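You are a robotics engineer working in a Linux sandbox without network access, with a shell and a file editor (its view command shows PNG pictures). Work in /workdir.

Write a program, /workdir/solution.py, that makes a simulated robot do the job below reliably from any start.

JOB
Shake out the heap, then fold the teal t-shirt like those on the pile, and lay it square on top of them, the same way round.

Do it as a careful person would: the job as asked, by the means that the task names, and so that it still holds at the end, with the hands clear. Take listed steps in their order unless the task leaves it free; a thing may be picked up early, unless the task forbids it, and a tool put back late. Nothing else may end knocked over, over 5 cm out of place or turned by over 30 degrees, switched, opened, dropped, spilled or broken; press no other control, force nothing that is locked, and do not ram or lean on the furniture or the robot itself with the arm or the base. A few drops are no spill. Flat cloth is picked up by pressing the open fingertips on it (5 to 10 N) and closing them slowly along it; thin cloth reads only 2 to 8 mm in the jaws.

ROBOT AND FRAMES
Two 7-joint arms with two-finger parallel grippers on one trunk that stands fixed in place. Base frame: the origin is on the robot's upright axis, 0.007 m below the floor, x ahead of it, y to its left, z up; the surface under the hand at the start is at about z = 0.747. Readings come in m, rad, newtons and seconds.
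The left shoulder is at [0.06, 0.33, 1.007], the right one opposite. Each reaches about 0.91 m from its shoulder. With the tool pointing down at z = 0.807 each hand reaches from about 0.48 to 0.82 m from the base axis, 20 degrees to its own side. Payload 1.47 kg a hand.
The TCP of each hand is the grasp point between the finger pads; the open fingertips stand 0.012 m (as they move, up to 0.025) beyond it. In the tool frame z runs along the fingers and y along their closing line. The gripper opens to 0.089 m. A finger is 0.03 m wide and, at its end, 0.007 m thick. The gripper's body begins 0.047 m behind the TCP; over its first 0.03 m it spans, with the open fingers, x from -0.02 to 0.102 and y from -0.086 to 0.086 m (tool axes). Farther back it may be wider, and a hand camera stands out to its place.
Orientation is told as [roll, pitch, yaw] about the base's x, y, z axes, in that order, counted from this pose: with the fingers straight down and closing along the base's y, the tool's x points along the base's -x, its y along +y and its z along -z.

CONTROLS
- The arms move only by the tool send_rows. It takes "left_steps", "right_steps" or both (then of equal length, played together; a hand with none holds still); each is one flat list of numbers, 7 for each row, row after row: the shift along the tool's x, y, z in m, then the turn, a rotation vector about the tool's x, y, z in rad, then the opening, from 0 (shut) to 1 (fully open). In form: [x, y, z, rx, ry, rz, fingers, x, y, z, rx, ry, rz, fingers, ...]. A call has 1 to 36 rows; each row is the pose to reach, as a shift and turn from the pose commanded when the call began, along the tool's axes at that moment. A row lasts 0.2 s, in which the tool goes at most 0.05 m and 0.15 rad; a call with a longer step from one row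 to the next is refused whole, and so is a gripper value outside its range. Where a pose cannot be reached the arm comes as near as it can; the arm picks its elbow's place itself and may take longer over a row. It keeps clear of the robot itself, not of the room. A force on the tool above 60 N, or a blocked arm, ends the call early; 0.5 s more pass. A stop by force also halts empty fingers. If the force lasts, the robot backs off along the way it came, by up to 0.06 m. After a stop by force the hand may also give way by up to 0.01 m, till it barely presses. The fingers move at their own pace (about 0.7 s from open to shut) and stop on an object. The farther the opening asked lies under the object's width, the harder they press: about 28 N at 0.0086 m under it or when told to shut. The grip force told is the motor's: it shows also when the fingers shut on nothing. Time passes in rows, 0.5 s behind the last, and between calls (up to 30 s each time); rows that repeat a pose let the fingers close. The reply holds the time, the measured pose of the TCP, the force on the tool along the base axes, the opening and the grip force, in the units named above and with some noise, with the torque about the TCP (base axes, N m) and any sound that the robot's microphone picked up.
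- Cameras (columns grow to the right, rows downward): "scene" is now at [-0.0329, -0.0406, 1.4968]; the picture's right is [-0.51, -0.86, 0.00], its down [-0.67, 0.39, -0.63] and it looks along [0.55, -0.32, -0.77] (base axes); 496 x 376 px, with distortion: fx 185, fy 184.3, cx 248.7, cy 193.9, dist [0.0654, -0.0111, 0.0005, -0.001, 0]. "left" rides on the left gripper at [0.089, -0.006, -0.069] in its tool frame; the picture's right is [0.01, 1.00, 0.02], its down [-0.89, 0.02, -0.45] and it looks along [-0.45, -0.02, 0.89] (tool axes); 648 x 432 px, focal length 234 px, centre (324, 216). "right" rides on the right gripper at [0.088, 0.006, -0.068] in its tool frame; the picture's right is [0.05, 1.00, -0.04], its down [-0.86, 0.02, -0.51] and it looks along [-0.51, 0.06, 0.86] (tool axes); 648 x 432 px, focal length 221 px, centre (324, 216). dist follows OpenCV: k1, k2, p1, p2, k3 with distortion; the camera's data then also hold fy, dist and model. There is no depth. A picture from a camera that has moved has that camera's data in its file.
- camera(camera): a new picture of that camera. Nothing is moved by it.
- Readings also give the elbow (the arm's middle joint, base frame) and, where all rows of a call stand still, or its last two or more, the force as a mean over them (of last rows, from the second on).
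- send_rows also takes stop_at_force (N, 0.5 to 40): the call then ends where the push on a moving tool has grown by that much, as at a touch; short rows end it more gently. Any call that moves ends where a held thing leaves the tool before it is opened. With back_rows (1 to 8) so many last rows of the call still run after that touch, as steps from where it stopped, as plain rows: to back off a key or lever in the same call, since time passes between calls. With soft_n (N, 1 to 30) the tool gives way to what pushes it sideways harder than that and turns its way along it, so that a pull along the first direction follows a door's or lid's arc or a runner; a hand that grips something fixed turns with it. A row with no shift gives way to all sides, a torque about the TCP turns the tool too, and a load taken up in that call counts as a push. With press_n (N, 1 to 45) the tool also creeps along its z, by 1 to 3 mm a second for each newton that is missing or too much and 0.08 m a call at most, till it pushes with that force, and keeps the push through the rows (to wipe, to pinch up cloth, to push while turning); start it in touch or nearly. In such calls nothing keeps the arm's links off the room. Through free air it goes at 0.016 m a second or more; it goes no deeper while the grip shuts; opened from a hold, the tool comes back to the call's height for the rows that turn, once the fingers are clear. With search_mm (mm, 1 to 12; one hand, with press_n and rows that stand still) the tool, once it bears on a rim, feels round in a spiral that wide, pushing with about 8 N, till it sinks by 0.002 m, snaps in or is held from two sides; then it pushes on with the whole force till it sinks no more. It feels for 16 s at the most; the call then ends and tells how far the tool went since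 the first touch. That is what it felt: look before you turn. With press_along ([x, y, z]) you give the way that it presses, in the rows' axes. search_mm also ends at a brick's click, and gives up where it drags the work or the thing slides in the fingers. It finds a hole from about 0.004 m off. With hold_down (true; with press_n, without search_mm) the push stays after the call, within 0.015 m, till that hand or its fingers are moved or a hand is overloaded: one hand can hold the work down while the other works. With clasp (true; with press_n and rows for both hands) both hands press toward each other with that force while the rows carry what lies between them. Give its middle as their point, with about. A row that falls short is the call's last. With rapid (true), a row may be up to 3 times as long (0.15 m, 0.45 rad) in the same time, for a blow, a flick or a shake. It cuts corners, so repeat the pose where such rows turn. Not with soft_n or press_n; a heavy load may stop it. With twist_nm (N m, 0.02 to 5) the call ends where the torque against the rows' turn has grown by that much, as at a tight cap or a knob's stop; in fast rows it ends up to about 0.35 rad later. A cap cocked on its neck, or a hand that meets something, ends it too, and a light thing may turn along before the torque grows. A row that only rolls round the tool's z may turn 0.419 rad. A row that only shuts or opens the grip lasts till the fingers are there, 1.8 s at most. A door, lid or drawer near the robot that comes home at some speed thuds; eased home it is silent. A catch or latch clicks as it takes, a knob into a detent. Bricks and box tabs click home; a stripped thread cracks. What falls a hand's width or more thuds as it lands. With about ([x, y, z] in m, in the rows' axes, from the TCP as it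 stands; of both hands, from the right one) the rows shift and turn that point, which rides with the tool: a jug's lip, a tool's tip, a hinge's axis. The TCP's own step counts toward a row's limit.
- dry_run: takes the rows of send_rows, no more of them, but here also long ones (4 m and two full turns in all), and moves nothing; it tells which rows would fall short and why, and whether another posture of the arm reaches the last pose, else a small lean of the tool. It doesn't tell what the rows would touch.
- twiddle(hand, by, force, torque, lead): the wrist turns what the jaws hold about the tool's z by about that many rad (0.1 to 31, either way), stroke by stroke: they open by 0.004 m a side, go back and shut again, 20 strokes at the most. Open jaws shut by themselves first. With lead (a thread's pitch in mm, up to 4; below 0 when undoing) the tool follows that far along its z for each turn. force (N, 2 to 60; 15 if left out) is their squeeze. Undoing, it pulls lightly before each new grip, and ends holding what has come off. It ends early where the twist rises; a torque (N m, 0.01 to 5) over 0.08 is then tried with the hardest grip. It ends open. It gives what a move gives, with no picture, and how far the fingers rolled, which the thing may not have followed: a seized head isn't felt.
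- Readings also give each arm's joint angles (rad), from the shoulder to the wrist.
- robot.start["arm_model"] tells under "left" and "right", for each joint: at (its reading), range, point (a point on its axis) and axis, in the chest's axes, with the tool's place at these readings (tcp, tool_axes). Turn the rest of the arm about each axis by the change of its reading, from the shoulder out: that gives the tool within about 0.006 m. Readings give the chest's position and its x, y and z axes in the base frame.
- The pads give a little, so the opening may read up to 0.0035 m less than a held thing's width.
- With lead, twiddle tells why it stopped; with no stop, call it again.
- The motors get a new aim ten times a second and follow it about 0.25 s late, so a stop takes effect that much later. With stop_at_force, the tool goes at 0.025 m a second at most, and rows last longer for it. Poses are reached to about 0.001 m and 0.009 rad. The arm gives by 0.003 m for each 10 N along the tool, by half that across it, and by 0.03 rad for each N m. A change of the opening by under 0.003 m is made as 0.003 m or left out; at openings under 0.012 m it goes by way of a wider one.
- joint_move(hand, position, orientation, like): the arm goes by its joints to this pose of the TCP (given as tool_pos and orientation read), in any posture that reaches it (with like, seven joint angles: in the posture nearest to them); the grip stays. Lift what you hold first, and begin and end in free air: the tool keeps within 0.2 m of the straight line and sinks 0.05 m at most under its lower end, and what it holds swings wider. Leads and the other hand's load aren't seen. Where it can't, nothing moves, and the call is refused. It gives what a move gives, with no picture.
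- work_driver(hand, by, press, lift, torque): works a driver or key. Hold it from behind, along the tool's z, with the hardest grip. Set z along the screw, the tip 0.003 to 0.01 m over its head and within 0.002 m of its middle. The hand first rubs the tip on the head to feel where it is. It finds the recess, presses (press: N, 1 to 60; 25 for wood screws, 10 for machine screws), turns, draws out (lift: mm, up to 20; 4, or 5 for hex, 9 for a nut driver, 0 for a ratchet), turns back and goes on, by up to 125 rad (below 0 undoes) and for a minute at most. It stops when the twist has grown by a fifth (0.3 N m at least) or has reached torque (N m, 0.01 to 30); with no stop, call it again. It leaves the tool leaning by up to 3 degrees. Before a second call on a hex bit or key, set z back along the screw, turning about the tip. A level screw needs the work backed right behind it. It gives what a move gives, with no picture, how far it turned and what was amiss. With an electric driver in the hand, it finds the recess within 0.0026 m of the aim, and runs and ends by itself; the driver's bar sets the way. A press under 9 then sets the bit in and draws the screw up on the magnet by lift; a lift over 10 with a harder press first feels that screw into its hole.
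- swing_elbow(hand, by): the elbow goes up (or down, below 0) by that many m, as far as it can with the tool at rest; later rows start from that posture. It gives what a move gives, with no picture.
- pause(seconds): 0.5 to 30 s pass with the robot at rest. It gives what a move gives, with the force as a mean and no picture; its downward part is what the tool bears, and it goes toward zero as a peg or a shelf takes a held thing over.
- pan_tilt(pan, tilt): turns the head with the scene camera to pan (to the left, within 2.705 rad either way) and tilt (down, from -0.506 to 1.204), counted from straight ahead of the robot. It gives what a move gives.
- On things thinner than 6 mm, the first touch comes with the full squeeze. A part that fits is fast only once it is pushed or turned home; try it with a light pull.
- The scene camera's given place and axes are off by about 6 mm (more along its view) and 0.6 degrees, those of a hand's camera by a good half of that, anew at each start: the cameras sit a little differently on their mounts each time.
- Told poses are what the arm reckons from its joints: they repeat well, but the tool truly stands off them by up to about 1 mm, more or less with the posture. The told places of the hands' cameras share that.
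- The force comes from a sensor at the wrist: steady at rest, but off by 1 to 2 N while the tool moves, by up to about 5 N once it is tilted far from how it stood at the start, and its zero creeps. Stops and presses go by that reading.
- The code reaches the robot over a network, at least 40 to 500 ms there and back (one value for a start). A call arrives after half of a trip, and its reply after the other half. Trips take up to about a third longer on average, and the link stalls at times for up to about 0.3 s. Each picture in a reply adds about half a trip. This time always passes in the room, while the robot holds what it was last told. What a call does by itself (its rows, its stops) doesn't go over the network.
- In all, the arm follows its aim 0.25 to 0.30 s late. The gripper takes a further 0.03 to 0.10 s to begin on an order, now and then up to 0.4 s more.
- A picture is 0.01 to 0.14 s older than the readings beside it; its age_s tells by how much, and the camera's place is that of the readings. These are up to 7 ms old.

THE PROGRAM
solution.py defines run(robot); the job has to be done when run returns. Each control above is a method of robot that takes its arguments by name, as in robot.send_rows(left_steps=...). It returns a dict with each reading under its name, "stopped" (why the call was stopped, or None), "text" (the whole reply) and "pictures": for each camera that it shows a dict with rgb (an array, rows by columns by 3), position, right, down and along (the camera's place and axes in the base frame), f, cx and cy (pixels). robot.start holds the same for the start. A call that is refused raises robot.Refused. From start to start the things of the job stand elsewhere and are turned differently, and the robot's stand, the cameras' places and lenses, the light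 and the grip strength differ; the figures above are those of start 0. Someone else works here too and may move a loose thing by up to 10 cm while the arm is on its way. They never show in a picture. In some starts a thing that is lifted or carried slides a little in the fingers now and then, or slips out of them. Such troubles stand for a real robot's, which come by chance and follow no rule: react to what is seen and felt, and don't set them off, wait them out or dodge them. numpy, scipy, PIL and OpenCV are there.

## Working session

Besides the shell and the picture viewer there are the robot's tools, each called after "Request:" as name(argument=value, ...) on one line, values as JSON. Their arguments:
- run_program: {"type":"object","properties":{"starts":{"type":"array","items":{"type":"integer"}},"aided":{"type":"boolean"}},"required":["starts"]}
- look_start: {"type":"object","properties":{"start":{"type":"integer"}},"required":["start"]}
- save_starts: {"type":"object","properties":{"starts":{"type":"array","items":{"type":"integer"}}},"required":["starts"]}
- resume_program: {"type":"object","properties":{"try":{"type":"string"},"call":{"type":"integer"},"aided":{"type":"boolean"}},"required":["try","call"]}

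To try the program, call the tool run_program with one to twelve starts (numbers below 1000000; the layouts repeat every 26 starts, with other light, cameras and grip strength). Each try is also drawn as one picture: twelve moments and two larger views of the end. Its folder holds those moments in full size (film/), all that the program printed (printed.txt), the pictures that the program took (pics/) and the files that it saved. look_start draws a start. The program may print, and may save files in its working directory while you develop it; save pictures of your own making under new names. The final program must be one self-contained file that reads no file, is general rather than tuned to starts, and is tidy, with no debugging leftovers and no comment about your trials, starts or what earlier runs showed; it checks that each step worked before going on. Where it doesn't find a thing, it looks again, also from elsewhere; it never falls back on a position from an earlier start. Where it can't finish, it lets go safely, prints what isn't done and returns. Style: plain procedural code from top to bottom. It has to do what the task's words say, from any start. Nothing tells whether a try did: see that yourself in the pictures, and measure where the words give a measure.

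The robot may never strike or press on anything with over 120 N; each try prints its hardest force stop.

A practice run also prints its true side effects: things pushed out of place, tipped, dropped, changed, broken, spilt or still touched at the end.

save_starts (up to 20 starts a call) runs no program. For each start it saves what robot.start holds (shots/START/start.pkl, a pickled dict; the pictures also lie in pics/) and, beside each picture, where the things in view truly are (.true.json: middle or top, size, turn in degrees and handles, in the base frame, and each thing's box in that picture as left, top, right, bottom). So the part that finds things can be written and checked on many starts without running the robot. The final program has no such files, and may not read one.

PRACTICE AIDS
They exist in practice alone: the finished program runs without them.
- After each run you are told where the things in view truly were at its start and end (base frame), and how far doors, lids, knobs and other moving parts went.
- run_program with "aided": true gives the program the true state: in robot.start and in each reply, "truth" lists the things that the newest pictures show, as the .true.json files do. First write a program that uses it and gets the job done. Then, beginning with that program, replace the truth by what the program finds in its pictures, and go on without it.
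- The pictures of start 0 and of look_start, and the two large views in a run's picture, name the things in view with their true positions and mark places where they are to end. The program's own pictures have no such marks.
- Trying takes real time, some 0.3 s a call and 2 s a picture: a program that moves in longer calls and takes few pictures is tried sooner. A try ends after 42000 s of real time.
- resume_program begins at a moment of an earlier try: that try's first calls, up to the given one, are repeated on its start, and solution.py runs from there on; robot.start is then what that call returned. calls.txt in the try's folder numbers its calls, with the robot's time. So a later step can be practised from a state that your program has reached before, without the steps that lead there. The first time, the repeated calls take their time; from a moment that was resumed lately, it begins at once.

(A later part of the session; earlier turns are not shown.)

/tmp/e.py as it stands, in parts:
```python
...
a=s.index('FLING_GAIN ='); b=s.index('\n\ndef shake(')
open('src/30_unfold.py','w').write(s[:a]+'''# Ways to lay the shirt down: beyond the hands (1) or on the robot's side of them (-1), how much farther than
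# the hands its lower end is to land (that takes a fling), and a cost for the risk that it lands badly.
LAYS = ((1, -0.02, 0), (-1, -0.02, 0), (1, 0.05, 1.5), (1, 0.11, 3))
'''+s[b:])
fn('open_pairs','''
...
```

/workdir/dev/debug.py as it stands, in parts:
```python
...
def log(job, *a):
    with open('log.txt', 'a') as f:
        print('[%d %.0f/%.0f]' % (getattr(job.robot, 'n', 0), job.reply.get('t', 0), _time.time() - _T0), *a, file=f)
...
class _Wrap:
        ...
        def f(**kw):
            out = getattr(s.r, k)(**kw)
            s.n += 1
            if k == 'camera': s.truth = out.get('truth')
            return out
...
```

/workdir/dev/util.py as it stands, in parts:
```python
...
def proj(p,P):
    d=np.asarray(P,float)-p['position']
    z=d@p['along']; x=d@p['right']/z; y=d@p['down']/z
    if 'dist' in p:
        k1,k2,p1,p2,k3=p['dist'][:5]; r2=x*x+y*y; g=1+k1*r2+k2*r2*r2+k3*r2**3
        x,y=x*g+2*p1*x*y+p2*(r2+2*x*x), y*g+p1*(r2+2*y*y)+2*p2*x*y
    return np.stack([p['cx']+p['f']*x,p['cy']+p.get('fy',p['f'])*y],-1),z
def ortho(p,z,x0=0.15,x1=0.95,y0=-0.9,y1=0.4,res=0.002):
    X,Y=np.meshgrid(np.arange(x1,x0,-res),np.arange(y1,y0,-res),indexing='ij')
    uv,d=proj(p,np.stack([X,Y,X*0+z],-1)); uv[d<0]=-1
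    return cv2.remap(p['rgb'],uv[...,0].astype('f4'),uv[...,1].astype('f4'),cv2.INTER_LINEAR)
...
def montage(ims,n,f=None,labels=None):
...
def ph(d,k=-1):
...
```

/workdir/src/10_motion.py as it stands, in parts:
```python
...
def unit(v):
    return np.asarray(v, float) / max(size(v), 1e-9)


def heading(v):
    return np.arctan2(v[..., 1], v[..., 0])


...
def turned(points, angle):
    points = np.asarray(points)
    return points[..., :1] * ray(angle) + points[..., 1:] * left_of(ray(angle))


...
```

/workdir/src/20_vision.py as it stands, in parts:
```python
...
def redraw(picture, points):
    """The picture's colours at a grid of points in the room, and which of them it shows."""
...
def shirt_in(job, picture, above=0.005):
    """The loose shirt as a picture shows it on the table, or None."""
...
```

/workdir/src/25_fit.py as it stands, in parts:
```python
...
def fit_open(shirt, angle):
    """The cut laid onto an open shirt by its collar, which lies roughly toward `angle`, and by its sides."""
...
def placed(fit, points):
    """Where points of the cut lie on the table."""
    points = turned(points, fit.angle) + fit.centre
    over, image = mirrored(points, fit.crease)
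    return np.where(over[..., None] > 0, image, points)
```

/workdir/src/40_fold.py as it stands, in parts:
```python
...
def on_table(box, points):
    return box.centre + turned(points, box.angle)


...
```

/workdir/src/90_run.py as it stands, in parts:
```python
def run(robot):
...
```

Request:
run_program(starts=[104,105,106,107,108,109,110,111,112,113,114,115], aided=true)

```text
start 104: the program ran to its end; ended at 543 s after 177 calls; force stops 0; side effects: none; picture: runs/029_start104/film.png
truly, at the start (base frame, m): teal t-shirt middle [0.484, -0.367, 0.778], its own corners (two of the hem, then the upper outer ends) [[0.507, -0.301, 0.759], [0.437, -0.35, 0.761], [0.484, -0.356, 0.748], [0.517, -0.287, 0.748]], the middle of its top edge [0.487, -0.34, 0.758], 18% lying open; folded teal t-shirt middle [0.411, 0.052, 0.777]; folded teal t-shirt middle [0.418, 0.058, 0.757]; white basket middle [0.768, 0.033, 0.777], turned -107.0 degrees
truly, at the end (base frame, m): teal t-shirt middle [0.351, 0.022, 0.784], its own corners (two of the hem, then the upper outer ends) [[0.525, 0.05, 0.806], [0.512, 0.03, 0.802], [0.31, -0.045, 0.775], [0.272, 0.087, 0.791]], the middle of its top edge [0.292, -0.046, 0.749], 35% lying open; folded teal t-shirt middle [0.414, 0.053, 0.776]; folded teal t-shirt middle [0.418, 0.058, 0.757]
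Not done: the t-shirt does not lie square on the pile

start 105: the program ran to its end; ended at 362 s after 131 calls; force stops 0; side effects: none; picture: runs/029_start105/film.png
truly, at the start (base frame, m): teal t-shirt middle [0.458, -0.329, 0.783], its own corners (two of the hem, then the upper outer ends) [[0.451, -0.254, 0.749], [0.445, -0.296, 0.749], [0.455, -0.374, 0.749], [0.514, -0.23, 0.749]], the middle of its top edge [0.512, -0.347, 0.749], 20% lying open; folded teal t-shirt middle [0.511, 0.082, 0.778]; folded teal t-shirt middle [0.509, 0.09, 0.758]
truly, at the end (base frame, m): teal t-shirt middle [0.496, 0.061, 0.8], its own corners (two of the hem, then the upper outer ends) [[0.541, 0.152, 0.807], [0.58, 0.155, 0.802], [0.49, 0.019, 0.803], [0.484, 0.028, 0.793]], the middle of its top edge [0.539, 0.157, 0.811], 29% lying open; folded teal t-shirt middle [0.511, 0.082, 0.776]; folded teal t-shirt middle [0.509, 0.09, 0.757]
Not done: the t-shirt does not lie square on the pile

start 106: the program ran to its end; ended at 465 s after 147 calls; force stops 0; side effects: none; picture: runs/029_start106/film.png
truly, at the start (base frame, m): teal t-shirt middle [0.56, -0.277, 0.763], its own corners (two of the hem, then the upper outer ends) [[0.611, -0.294, 0.736], [0.56, -0.287, 0.775], [0.63, -0.228, 0.736], [0.541, -0.358, 0.736]], the middle of its top edge [0.541, -0.251, 0.737], 19% lying open; folded teal t-shirt middle [0.492, 0.071, 0.765]; folded teal t-shirt middle [0.498, 0.077, 0.745]
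truly, at the end (base frame, m): teal t-shirt middle [0.413, 0.077, 0.771], its own corners (two of the hem, then the upper outer ends) [[0.58, 0.044, 0.777], [0.577, -0.013, 0.774], [0.355, 0.025, 0.769], [0.35, 0.07, 0.769]], the middle of its top edge [0.26, 0.025, 0.737], 39% lying open; folded teal t-shirt middle [0.493, 0.071, 0.764]; folded teal t-shirt middle [0.498, 0.077, 0.745]
Not done: the t-shirt does not lie square on the pile

start 107: the program ran to its end; ended at 182 s after 62 calls; force stops 0; side effects: none; picture: runs/029_start107/film.png
truly, at the start (base frame, m): teal t-shirt middle [0.587, -0.277, 0.763], its own corners (two of the hem, then the upper outer ends) [[0.635, -0.3, 0.734], [0.605, -0.3, 0.744], [0.662, -0.2, 0.734], [0.564, -0.356, 0.734]], the middle of its top edge [0.558, -0.182, 0.742], 19% lying open; folded teal t-shirt middle [0.562, -0.043, 0.763]; folded teal t-shirt middle [0.564, -0.035, 0.743]
truly, at the end (base frame, m): teal t-shirt middle [0.419, -0.155, 0.755], its own corners (two of the hem, then the upper outer ends) [[0.553, -0.057, 0.79], [0.368, -0.033, 0.735], [0.416, -0.056, 0.735], [0.447, -0.302, 0.734]], the middle of its top edge [0.316, -0.139, 0.705], 39% lying open
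Not done: the pile is not to be seen

start 108: the program ran to its end; ended at 636 s after 200 calls; force stops 0; side effects: none; picture: runs/029_start108/film.png
truly, at the start (base frame, m): teal t-shirt middle [0.652, -0.338, 0.765], its own corners (two of the hem, then the upper outer ends) [[0.636, -0.271, 0.735], [0.642, -0.326, 0.734], [0.562, -0.396, 0.734], [0.714, -0.272, 0.734]], the middle of its top edge [0.655, -0.433, 0.735], 20% lying open; folded teal t-shirt middle [0.506, -0.102, 0.763]; folded teal t-shirt middle [0.514, -0.102, 0.743]
truly, at the end (base frame, m): teal t-shirt middle [0.442, -0.071, 0.772], its own corners (two of the hem, then the upper outer ends) [[0.559, -0.171, 0.775], [0.504, -0.181, 0.789], [0.384, -0.154, 0.763], [0.434, 0.096, 0.734]], the middle of its top edge [0.392, -0.109, 0.736], 34% lying open
Not done: the t-shirt does not lie square on the pile

start 109: the program ran to its end; ended at 433 s after 154 calls; force stops 0; side effects: none; picture: runs/029_start109/film.png
truly, at the start (base frame, m): teal t-shirt middle [0.57, -0.367, 0.771], its own corners (two of the hem, then the upper outer ends) [[0.598, -0.459, 0.746], [0.633, -0.392, 0.746], [0.67, -0.307, 0.746], [0.526, -0.439, 0.746]], the middle of its top edge [0.581, -0.284, 0.747], 20% lying open; folded teal t-shirt middle [0.432, 0.012, 0.775]; folded teal t-shirt middle [0.436, 0.02, 0.755]
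truly, at the end (base frame, m): teal t-shirt middle [0.397, 0.012, 0.797], its own corners (two of the hem, then the upper outer ends) [[0.501, 0.079, 0.799], [0.489, 0.022, 0.795], [0.398, -0.006, 0.789], [0.323, 0.049, 0.787]], the middle of its top edge [0.492, 0.045, 0.801], 27% lying open; folded teal t-shirt middle [0.433, 0.012, 0.773]; folded teal t-shirt middle [0.437, 0.02, 0.754]
Not done: the t-shirt does not lie square on the pile

start 110: the program ran to its end; ended at 441 s after 115 calls; force stops 0; side effects: none; picture: runs/029_start110/film.png
truly, at the start (base frame, m): teal t-shirt middle [0.467, -0.402, 0.775], its own corners (two of the hem, then the upper outer ends) [[0.447, -0.47, 0.748], [0.498, -0.446, 0.749], [0.586, -0.387, 0.749], [0.399, -0.471, 0.748]], the middle of its top edge [0.494, -0.358, 0.748], 22% lying open; folded teal t-shirt middle [0.496, -0.008, 0.777]; folded teal t-shirt middle [0.501, -0.001, 0.757]
truly, at the end (base frame, m): teal t-shirt middle [0.568, -0.359, 0.755], its own corners (two of the hem, then the upper outer ends) [[0.341, -0.259, 0.749], [0.42, -0.526, 0.754], [0.665, -0.583, 0.753], [0.622, -0.095, 0.763]], the middle of its top edge [0.562, -0.35, 0.757], 68% lying open; folded teal t-shirt middle [0.496, -0.008, 0.777]
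Not done: the t-shirt is not folded: it would not come to lie neatly

start 111: the program ran to its end; ended at 707 s after 226 calls; force stops 0; side effects: none; picture: runs/029_start111/film.png
truly, at the start (base frame, m): teal t-shirt middle [0.478, -0.383, 0.782], its own corners (two of the hem, then the upper outer ends) [[0.477, -0.428, 0.75], [0.487, -0.395, 0.75], [0.573, -0.35, 0.749], [0.435, -0.462, 0.749]], the middle of its top edge [0.482, -0.342, 0.75], 18% lying open; folded teal t-shirt middle [0.432, -0.035, 0.778]; folded teal t-shirt middle [0.44, -0.033, 0.758]; white basket middle [0.759, -0.076, 0.778], turned -70.0 degrees
truly, at the end (base frame, m): teal t-shirt middle [0.378, -0.023, 0.795], its own corners (two of the hem, then the upper outer ends) [[0.54, -0.032, 0.794], [0.46, -0.143, 0.801], [0.329, -0.039, 0.792], [0.293, 0.044, 0.753]], the middle of its top edge [0.378, -0.112, 0.809], 36% lying open; folded teal t-shirt middle [0.433, -0.037, 0.777]
Not done: the t-shirt does not lie square on the pile

start 112: the program ran to its end; ended at 398 s after 105 calls; force stops 0; side effects: none; picture: runs/029_start112/film.png
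truly, at the start (base frame, m): teal t-shirt middle [0.513, -0.286, 0.763], its own corners (two of the hem, then the upper outer ends) [[0.467, -0.309, 0.733], [0.514, -0.278, 0.746], [0.437, -0.356, 0.732], [0.595, -0.217, 0.732]], the middle of its top edge [0.531, -0.381, 0.733], 21% lying open; folded teal t-shirt middle [0.449, -0.048, 0.761]; folded teal t-shirt middle [0.454, -0.041, 0.741]; white basket middle [0.731, 0.144, 0.761], turned -81.0 degrees
truly, at the end (base frame, m): teal t-shirt middle [0.467, -0.45, 0.748], its own corners (two of the hem, then the upper outer ends) [[0.443, -0.577, 0.746], [0.47, -0.647, 0.738], [0.522, -0.376, 0.735], [0.414, -0.298, 0.742]], the middle of its top edge [0.434, -0.404, 0.732], 34% lying open
Not done: the t-shirt is not folded: it would not come to lie neatly

start 113: the program ran to its end; ended at 406 s after 150 calls; force stops 0; side effects: none; picture: runs/029_start113/film.png
truly, at the start (base frame, m): teal t-shirt middle [0.408, -0.383, 0.769], its own corners (two of the hem, then the upper outer ends) [[0.447, -0.421, 0.738], [0.404, -0.385, 0.756], [0.506, -0.34, 0.738], [0.359, -0.435, 0.738]], the middle of its top edge [0.425, -0.281, 0.739], 19% lying open; folded teal t-shirt middle [0.426, -0.05, 0.767]; folded teal t-shirt middle [0.426, -0.042, 0.747]; white basket middle [0.774, 0.001, 0.767], turned -78.0 degrees
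truly, at the end (base frame, m): teal t-shirt middle [0.333, -0.123, 0.765], its own corners (two of the hem, then the upper outer ends) [[0.466, 0.023, 0.796], [0.479, -0.017, 0.794], [0.291, -0.146, 0.744], [0.293, -0.15, 0.782]], the middle of its top edge [0.293, -0.26, 0.738], 39% lying open
Not done: the t-shirt does not lie square on the pile

start 114: the program ran to its end; ended at 429 s after 144 calls; force stops 0; side effects: none; picture: runs/029_start114/film.png
truly, at the start (base frame, m): teal t-shirt middle [0.506, -0.367, 0.777], its own corners (two of the hem, then the upper outer ends) [[0.508, -0.317, 0.746], [0.503, -0.36, 0.759], [0.414, -0.419, 0.746], [0.603, -0.326, 0.746]], the middle of its top edge [0.497, -0.477, 0.751], 22% lying open; folded teal t-shirt middle [0.424, 0.019, 0.774]; folded teal t-shirt middle [0.427, 0.027, 0.754]
truly, at the end (base frame, m): teal t-shirt middle [0.403, 0.013, 0.798], its own corners (two of the hem, then the upper outer ends) [[0.492, 0.064, 0.809], [0.491, 0.021, 0.796], [0.394, -0.02, 0.791], [0.365, 0.043, 0.805]], the middle of its top edge [0.479, 0.05, 0.805], 25% lying open; folded teal t-shirt middle [0.425, 0.019, 0.773]; folded teal t-shirt middle [0.427, 0.027, 0.754]
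Not done: the t-shirt does not lie square on the pile

start 115: the program ran to its end; ended at 561 s after 175 calls; force stops 0; side effects: none; picture: runs/029_start115/film.png
truly, at the start (base frame, m): teal t-shirt middle [0.484, -0.421, 0.776], its own corners (two of the hem, then the upper outer ends) [[0.463, -0.385, 0.741], [0.481, -0.385, 0.758], [0.462, -0.47, 0.74], [0.552, -0.372, 0.74]], the middle of its top edge [0.518, -0.467, 0.741], 18% lying open; folded teal t-shirt middle [0.429, -0.067, 0.769]; folded teal t-shirt middle [0.433, -0.059, 0.749]; white basket middle [0.73, -0.057, 0.769], turned -80.0 degrees
truly, at the end (base frame, m): teal t-shirt middle [0.402, -0.086, 0.797], its own corners (two of the hem, then the upper outer ends) [[0.482, -0.012, 0.809], [0.491, -0.075, 0.786], [0.4, -0.106, 0.793], [0.35, -0.049, 0.795]], the middle of its top edge [0.468, -0.118, 0.806], 25% lying open
Not done: the t-shirt does not lie square on the pile
```

```bash
cd /workdir; python3 dev/story.py 029; cat > dev/fin.py <<'E'
# fin.py run... : open, strip, packet (last before the stack), hanging, final
from t_fit import *
ims=[];L=[]
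def crop(job,p,T,half,z,N,c=None):
    c=T['centre'] if c is None else c
    return ortho(p,job.table+z,c[0]-half,c[0]+half,c[1]-half,c[1]+half,2*half/N)[:N,:N]
N=int(os.environ.get('N',250))
for d in sys.argv[1:]:
    k=0;marks=[];op=None;hang=None
    for l in open(f'runs/{d}/log.txt'):
        if ' photo ' in l:
            k=int(l.split(' photo ')[1].split()[0])
            if ' scene ' in l: hang=k
        if 'OPEN?' in l: op=k; marks=[]
        if 'NEAT?' in l: marks.append(k)
    marks=(marks+[k,k])[:2]
    for kk,half,z in ((op,0.27,0.005),(marks[0],0.24,0.014),(marks[1],0.17,0.02),(hang,0,0),(k,0.19,0.05)):
        job,p,T=ph(d,kk)
        if p['rgb'].shape[1]==496:
            c=proj(p,T['centre'] if T else job.reply['right_tool_pos'])[0].astype(int); im=cv2.resize(np.pad(p['rgb'],((90,90),(90,90),(0,0)))[c[1]+30:c[1]+150,c[0]+30:c[0]+150],(N,N),interpolation=cv2.INTER_CUBIC)
        else: im=crop(job,p,T,half,z,N,job.pile.centre if kk==k else None)
        ims.append(im);L.append(d.split('start')[1]+' #%d'%kk)
montage(ims,5,'view/a.png',L)
E
python3 dev/fin.py 029_start{104,105,106,109,113}
```

```text
04 T6 miss T7 e8 T9 e10 ends11 lay- sleeves13 lay- hem15 lay- open17(1.0,1.9,0.5,0.5) sleeves17 lay+ hem19 lay- open21(0.7,0.7,0.2,0.4) t t t t aim3r aim1 NEAT30(0.3,0.7,0.5,0.8) HALVE1,0.05 aim25 aim0 NEAT34(0.4,1.0,0.5,0.8)
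05 T6 f7 ends8 lay- hem10 lay+ open12(0.5,0.4,0.1,0.3) t t t t aim1 NEAT20(0.0,0.7,0.2,0.6) HALVE1,0.00 aim205 aim63 aim0 NEAT25(0.5,1.0,0.2,0.5)
06 T6 e7 T8 e9 ends10 lay- sleeves12 lay- hem14 lay- open16(0.9,1.6,1.2,1.2) t t t t aim1 NEAT24(0.1,0.6,0.6,1.0) HALVE1,0.10 aim3 aim0 NEAT28(0.1,0.1,0.3,1.5)
07 T6 miss T7 e8 T9
08 T6 e7 f8 e9 ends10 lay+ T13 !!68 s14 ends15 lay- sleeves17 lay+ hem19 lay- open21(1.3,0.9,0.4,0.5) t t t t aim58r aim11r aim5r aim4r aim4r NEAT35(0.4,1.5,0.9,1.4) HALVE1,0.15 aim35r aim0 NEAT39(1.1,1.8,1.1,1.9)
09 T6 e7 ends8 lay+ sleeves11 lay+ hem16 lay- open18(0.6,0.4,0.3,0.4) t t t t aim3r aim1 aim1 NEAT31(0.4,0.7,0.4,1.1) HALVE1,0.10 aim1 aim0 NEAT35(0.9,0.4,0.3,0.7)
10 T6 e7 ends8 lay+ T10 e11 T12 e13 T14 f15 e16 ends17 lay-
11 T6 PILE e8 PILE T10 miss PILE s12 PILE ends14 lay- T16 PILE s18 PILE ends20 lay- sleeves22 lay- hem24 lay- open26(0.7,1.5,0.4,0.3) t PILE t t t PILE aim9r aim7r aim7 aim3 PILE aim4 PILE NEAT43(0.1,1.3,0.9,0.5) HALVE1,0.05 aim52 aim0 NEAT47(0.1,2.4,0.4,0.8)
12 T6 e7 T8 e9 T10 e11 T12 miss s13 e14 T15 e16
13 s6 ends7 lay- hem9 lay- open11(0.7,1.5,0.1,0.4) sleeves11 lay+ hem14 lay- open16(0.4,0.3,0.2,0.6) t t t t aim6 aim1 NEAT28(0.4,1.1,0.3,1.0) HALVE1,0.05 aim3 aim0 NEAT32(0.7,1.1,0.1,0.9)
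14 T6 e7 sleeves8 lay+ sleeves10 lay- hem12 lay+ open15(0.5,0.3,0.3,0.4) t t t t aim2 NEAT25(0.4,0.1,0.6,0.7) HALVE-1,0.05 aim555 aim58 aim0 NEAT30(0.2,0.2,0.2,0.9)
15 T6 e7 ends8 lay- s10 e11 ends12 lay- sleeves14 lay- hem16 lay+ open19(0.3,0.5,0.3,0.5) t t t t aim3 NEAT28(0.1,0.3,0.6,0.5) HALVE-1,0.05 aim634r aim264 aim156 aim0 NEAT34(0.4,0.2,0.2,0.8)
```

View /workdir/view/a.png

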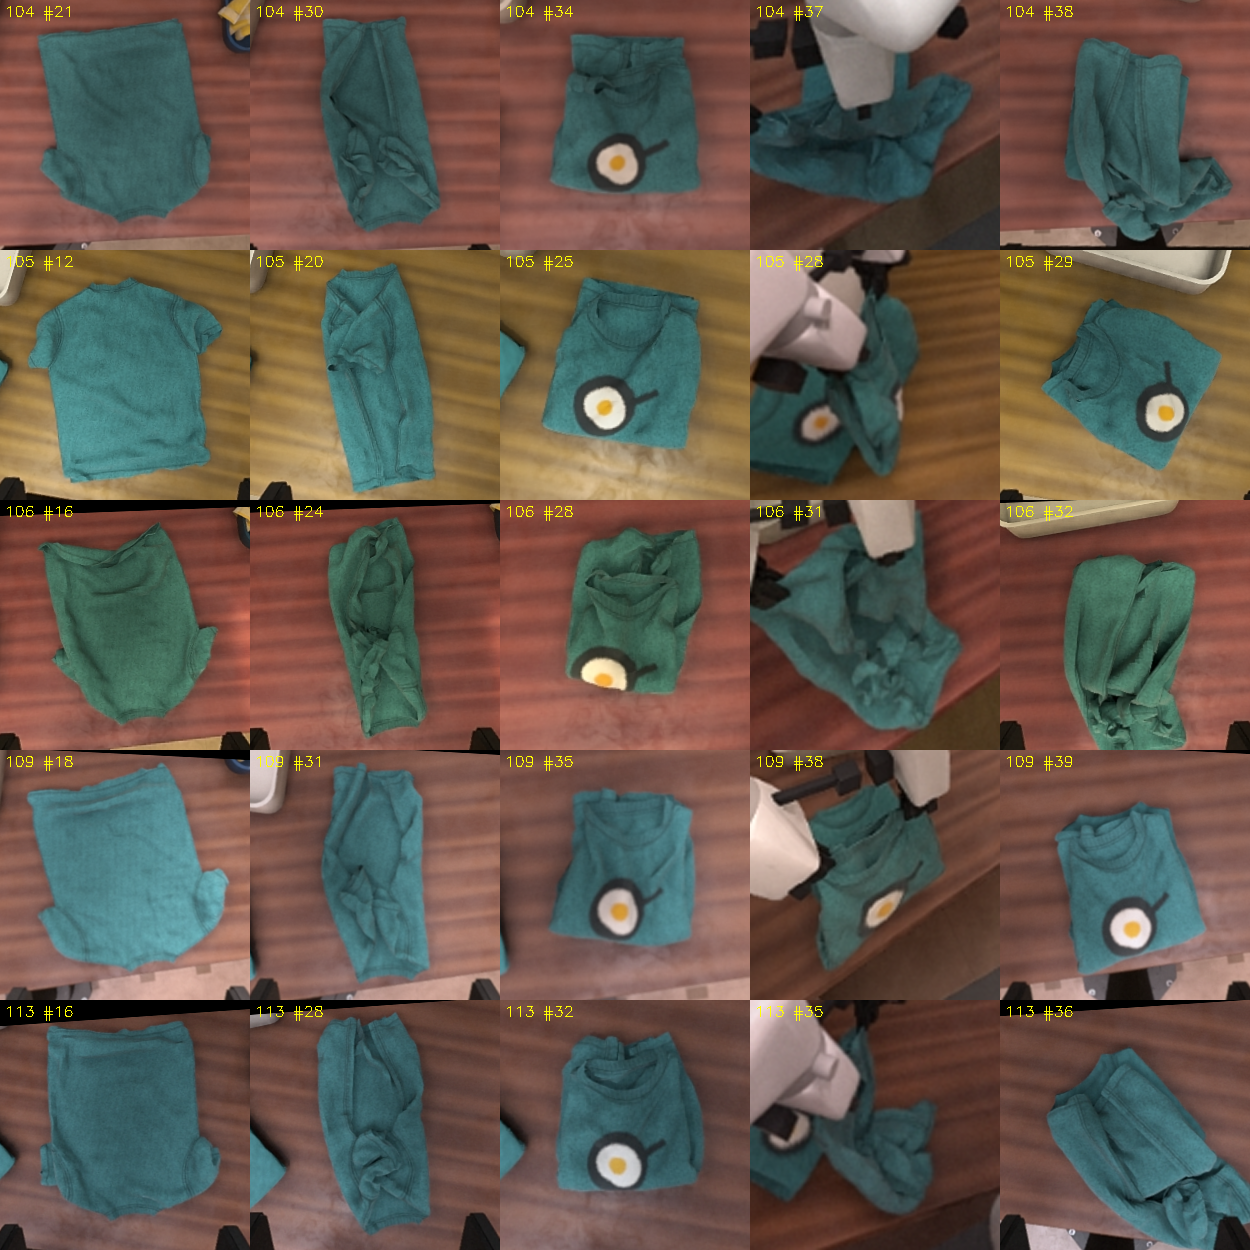

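```bash
cd /workdir && python3 dev/fin.py 029_start{114,115,111}; cat > dev/t_end.py <<'E'
from t_fit import *
for d in sorted(glob.glob('runs/%s*'%sys.argv[1])):
    d=d[5:]; k=0; ev=[]
    for l in open(f'runs/{d}/log.txt'):
        if ' photo ' in l: k=int(l.split(' photo ')[1].split()[0])
        if 'NEAT?' in l: ev.append(('N',k))
        if 'HALVE' in l: ev.append(('H',k)); pull=float(l.split()[5])
    if len(ev)<3: continue
    job,p,T=ph(d,ev[-3][1]); job2,p,T2=ph(d,ev[-2][1]+1)
    ax=unit(np.array(T['neck'][:2])-np.mean(T['own_corners'][:2],0)[:2])
    mv=[(np.array(f(T2))-f(T))[:2]@ax for f in (lambda t:np.mean(t['own_corners'][:2],0),lambda t:np.array(t['neck']))]
    job,p,T=ph(d); P=[t for t in pickle.load(gzip.open(f'runs/{d}/ph005.pkl'))['truth'] if 'folded' in t['name']][0]
    loc=lambda q: np.rint(1000*turned(np.array(q)[...,:2]-np.mean(P['corners'],0)[:2],-job.pile.angle)).astype(int)
    so=lambda c: ' '.join('%d,%d'%tuple(q) for q in c[np.argsort(heading(c))])
    print(d[-3:],'pull',pull,'moved %.3f'%min(np.abs(mv)),'| pile',so(loc(P['corners'])[:1]),'err',loc(job.pile.centre),'| end',so(loc(T['corners'])),'neck',loc(T['neck']),'top %.0f'%(1000*(T['top_z']-P['top_z'])),'lens',np.rint(1000*job.lens_shift['right']))
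E
python3 dev/t_end.py 029
```

```text
104 pull 0.05 moved 0.014 | pile -101,-71 err [12  2] | end -170,-42 -65,-194 122,-57 116,90 neck [ -91 -114] top 39 lens [-0. -0. -0.]
105 pull 0.0 moved 0.001 | pile -102,69 err [12  3] | end -89,-103 112,-71 106,92 -110,92 neck [91 20] top 42 lens [-2.  2. -0.]
106 pull 0.1 moved 0.064 | pile -101,-70 err [10  3] | end -190,-112 99,-97 104,70 -225,13 neck [-215  -62] top 44 lens [-2.  1. -1.]
108 pull 0.15 moved 0.068 | pile -101,-70 err [10  3] | end -134,-84 72,-98 85,64 -186,83 neck [-55 -90] top 38 lens [0. 5. 0.]
109 pull 0.1 moved 0.094 | pile -101,69 err [11  4] | end -96,-97 96,-61 95,91 -111,102 neck [78 21] top 39 lens [-0. -1. -0.]
111 pull 0.05 moved 0.011 | pile -101,-69 err [12  3] | end -142,-76 103,-107 106,105 -167,43 neck [  9 -93] top 38 lens [ 4. -2.  1.]
113 pull 0.05 moved 0.032 | pile -101,69 err [12  5] | end -262,-99 80,-59 99,82 -224,49 neck [-226  -65] top 32 lens [-2. -0. -1.]
114 pull 0.05 moved 0.011 | pile -102,69 err [12  4] | end -101,-75 87,-83 121,69 -69,95 neck [75  6] top 41 lens [-6.  1. -1.]
115 pull 0.05 moved 0.007 | pile -102,69 err [9 4] | end -66,-92 90,-77 106,84 -112,65 neck [ 35 -59] top 66 lens [-4.  1. -2.]
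```

View /workdir/view/a.png

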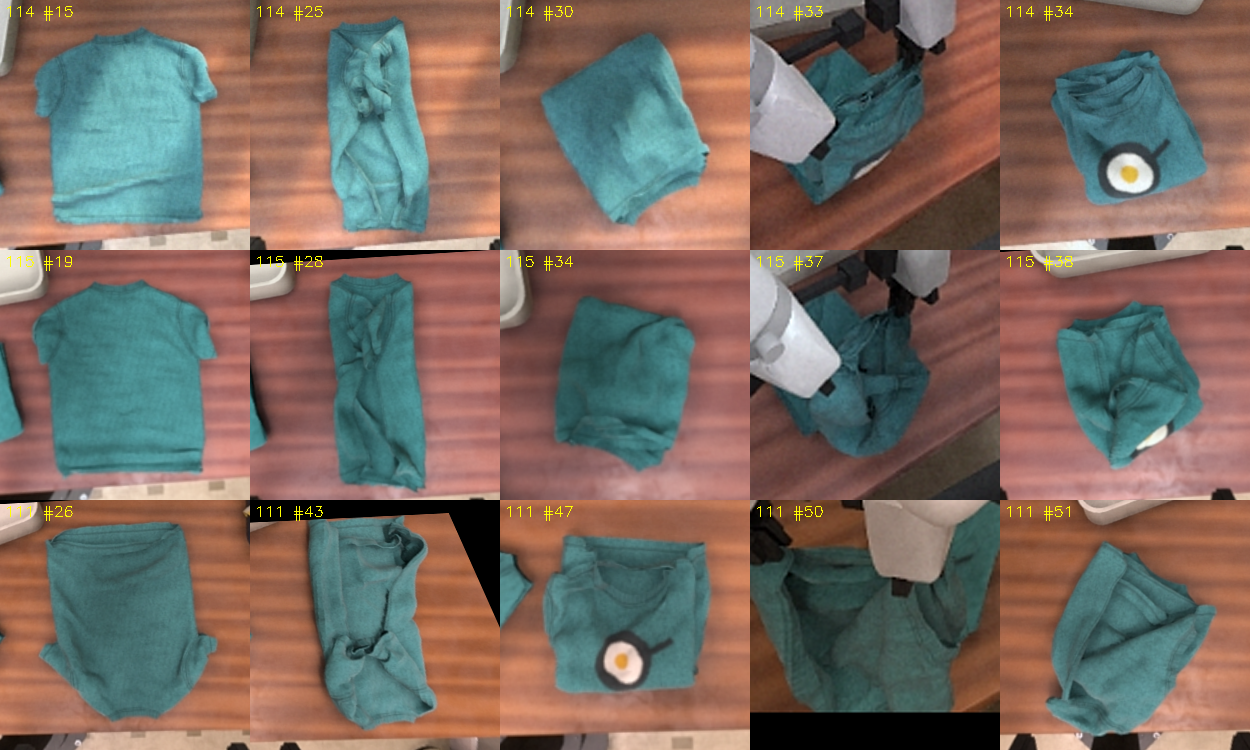

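```bash
cd /workdir && cat > dev/x.py <<'E'
from t_fit import *
ims=[]
for d in ('029_start104','029_start105','029_start109','029_start114'):
    job,p,T=ph(d,7); Ps=[t for t in pickle.load(gzip.open(f'runs/{d}/ph005.pkl'))['truth'] if 'folded' in t['name']]
    loc=lambda q: np.rint(1000*turned(np.array(q)[...,:2]-job.pile.centre,-job.pile.angle)).astype(int).tolist()
    print(d,round(job.pile.length,3),round(job.pile.width,3),'print',loc(job.pile.print_at))
    for P in Ps[:2 if d.endswith('4') else 1]: print('  ',{k:(loc(v) if isinstance(v,list) else v) for k,v in P.items() if k!='name'},round(job.table,3))
    p=ph(d,5)[1]; g=np.dstack(np.meshgrid(np.arange(0.14,-0.14,-0.0008),np.arange(0.14,-0.14,-0.0008),indexing='ij'))
    for p,h,tr in ((p,0.038,Ps[0]),(ph(d)[1],0.055,ph(d)[2])):
        im=redraw(p,np.insert(on_table(job.pile,g),2,job.table+h,axis=-1))[0].astype('u1').copy()
        px=lambda q:np.rint(((0.14,0.14)-np.array(q)/1000)[...,::-1]/0.0008).astype('i4')
        for q in loc(tr['corners']): cv2.circle(im,tuple(int(v) for v in px(q)),3,(255,0,0),1)
        l,w=500*job.pile.length,500*job.pile.width; cv2.polylines(im,[px([(l,w),(l,-w),(-l,-w),(-l,w)])],True,(255,255,0),1)
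        ims.append(im)
montage([ims[i] for i in (2,3,5,7)],4,'view/a.png')
E
python3 dev/x.py
```

```text
029_start104 0.21 0.175 print [-45, 12]
   {'centre': [1, -2], 'corners': [[-113, -73], [91, -94], [89, 92], [-113, 66]], 'top_z': 0.788} 0.747
   {'centre': [7, 5], 'corners': [[-109, -62], [91, -91], [98, 93], [-104, 77]], 'top_z': 0.767} 0.747
029_start105 0.214 0.177 print [-45, 13]
   {'centre': [1, -2], 'corners': [[-114, 66], [-113, -73], [89, -95], [88, 91]], 'top_z': 0.788} 0.748
029_start109 0.213 0.178 print [-45, 12]
   {'centre': [1, -3], 'corners': [[-112, 66], [-113, -74], [90, -96], [90, 90]], 'top_z': 0.785} 0.746
029_start114 0.215 0.18 print [-45, 13]
   {'centre': [0, -3], 'corners': [[-114, 65], [-114, -75], [90, -96], [89, 91]], 'top_z': 0.785} 0.745
   {'centre': [6, 3], 'corners': [[-104, 76], [-110, -63], [90, -93], [98, 92]], 'top_z': 0.765} 0.745
```

View /workdir/view/a.png

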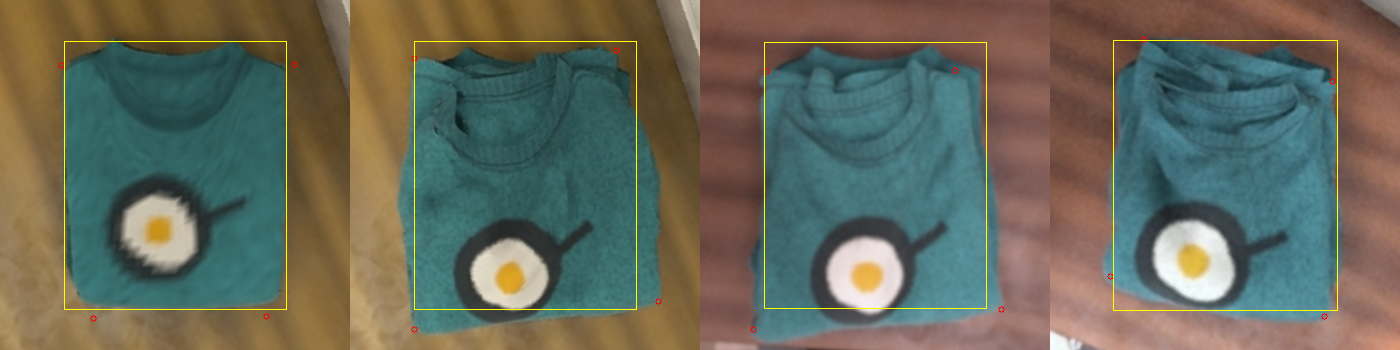

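```bash
cd /workdir && cat > dev/sides.py <<'E'
# sides.py run... : the looks during the side folds, in the shirt's frame
from t_fit import *
ims=[];L=[];R=float(os.environ.get('R',0.0019))
for d in sys.argv[1:]:
    k=0;ks=[]
    for l in open(f'runs/{d}/log.txt'):
        if ' photo ' in l: k=int(l.split(' photo ')[1].split()[0])
        if 'OPEN?' in l: ks=[k]
        if ' SIDE ' in l and k not in ks: ks.append(k)
    job,p,T=ph(d,ks[0]); sh=shirt_in(job,p)
    fit=fit_open(sh,heading(np.array(T['neck'][:2])-np.array(T['own_corners'])[:2,:2].mean(0)))
    n=int(os.environ.get('NC',5))
    for k in (ks[:n-1]+ks[-1:]*n)[:n]:
        job,p,T=ph(d,k)
        g=np.dstack(np.meshgrid(np.arange(0.24,-0.24,-R),np.arange(0.25,-0.25,-R),indexing='ij'))
        im=redraw(p,np.insert(placed(fit,g),2,job.table+0.01,axis=-1))[0]; c=im.shape[0]//2
        im=np.clip((im/np.median(im[c-30:c+30,c-20:c+20,1]))**1.5*130,0,255).astype('u1').copy()
        px=lambda q:np.rint(((0.24,0.25)-np.array(q))[...,::-1]/R).astype('i4')
        for y in (-.088,.088): cv2.polylines(im,[px([(.24,y),(-.24,y)])],False,(255,255,0),1)
        ims.append(im);L.append(d.split('start')[1]+' #%d'%k)
montage(ims,n,'view/a.png',L)
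E
python3 dev/sides.py 029_start{104,105,109,113,114}
```

```text
(no output)
```

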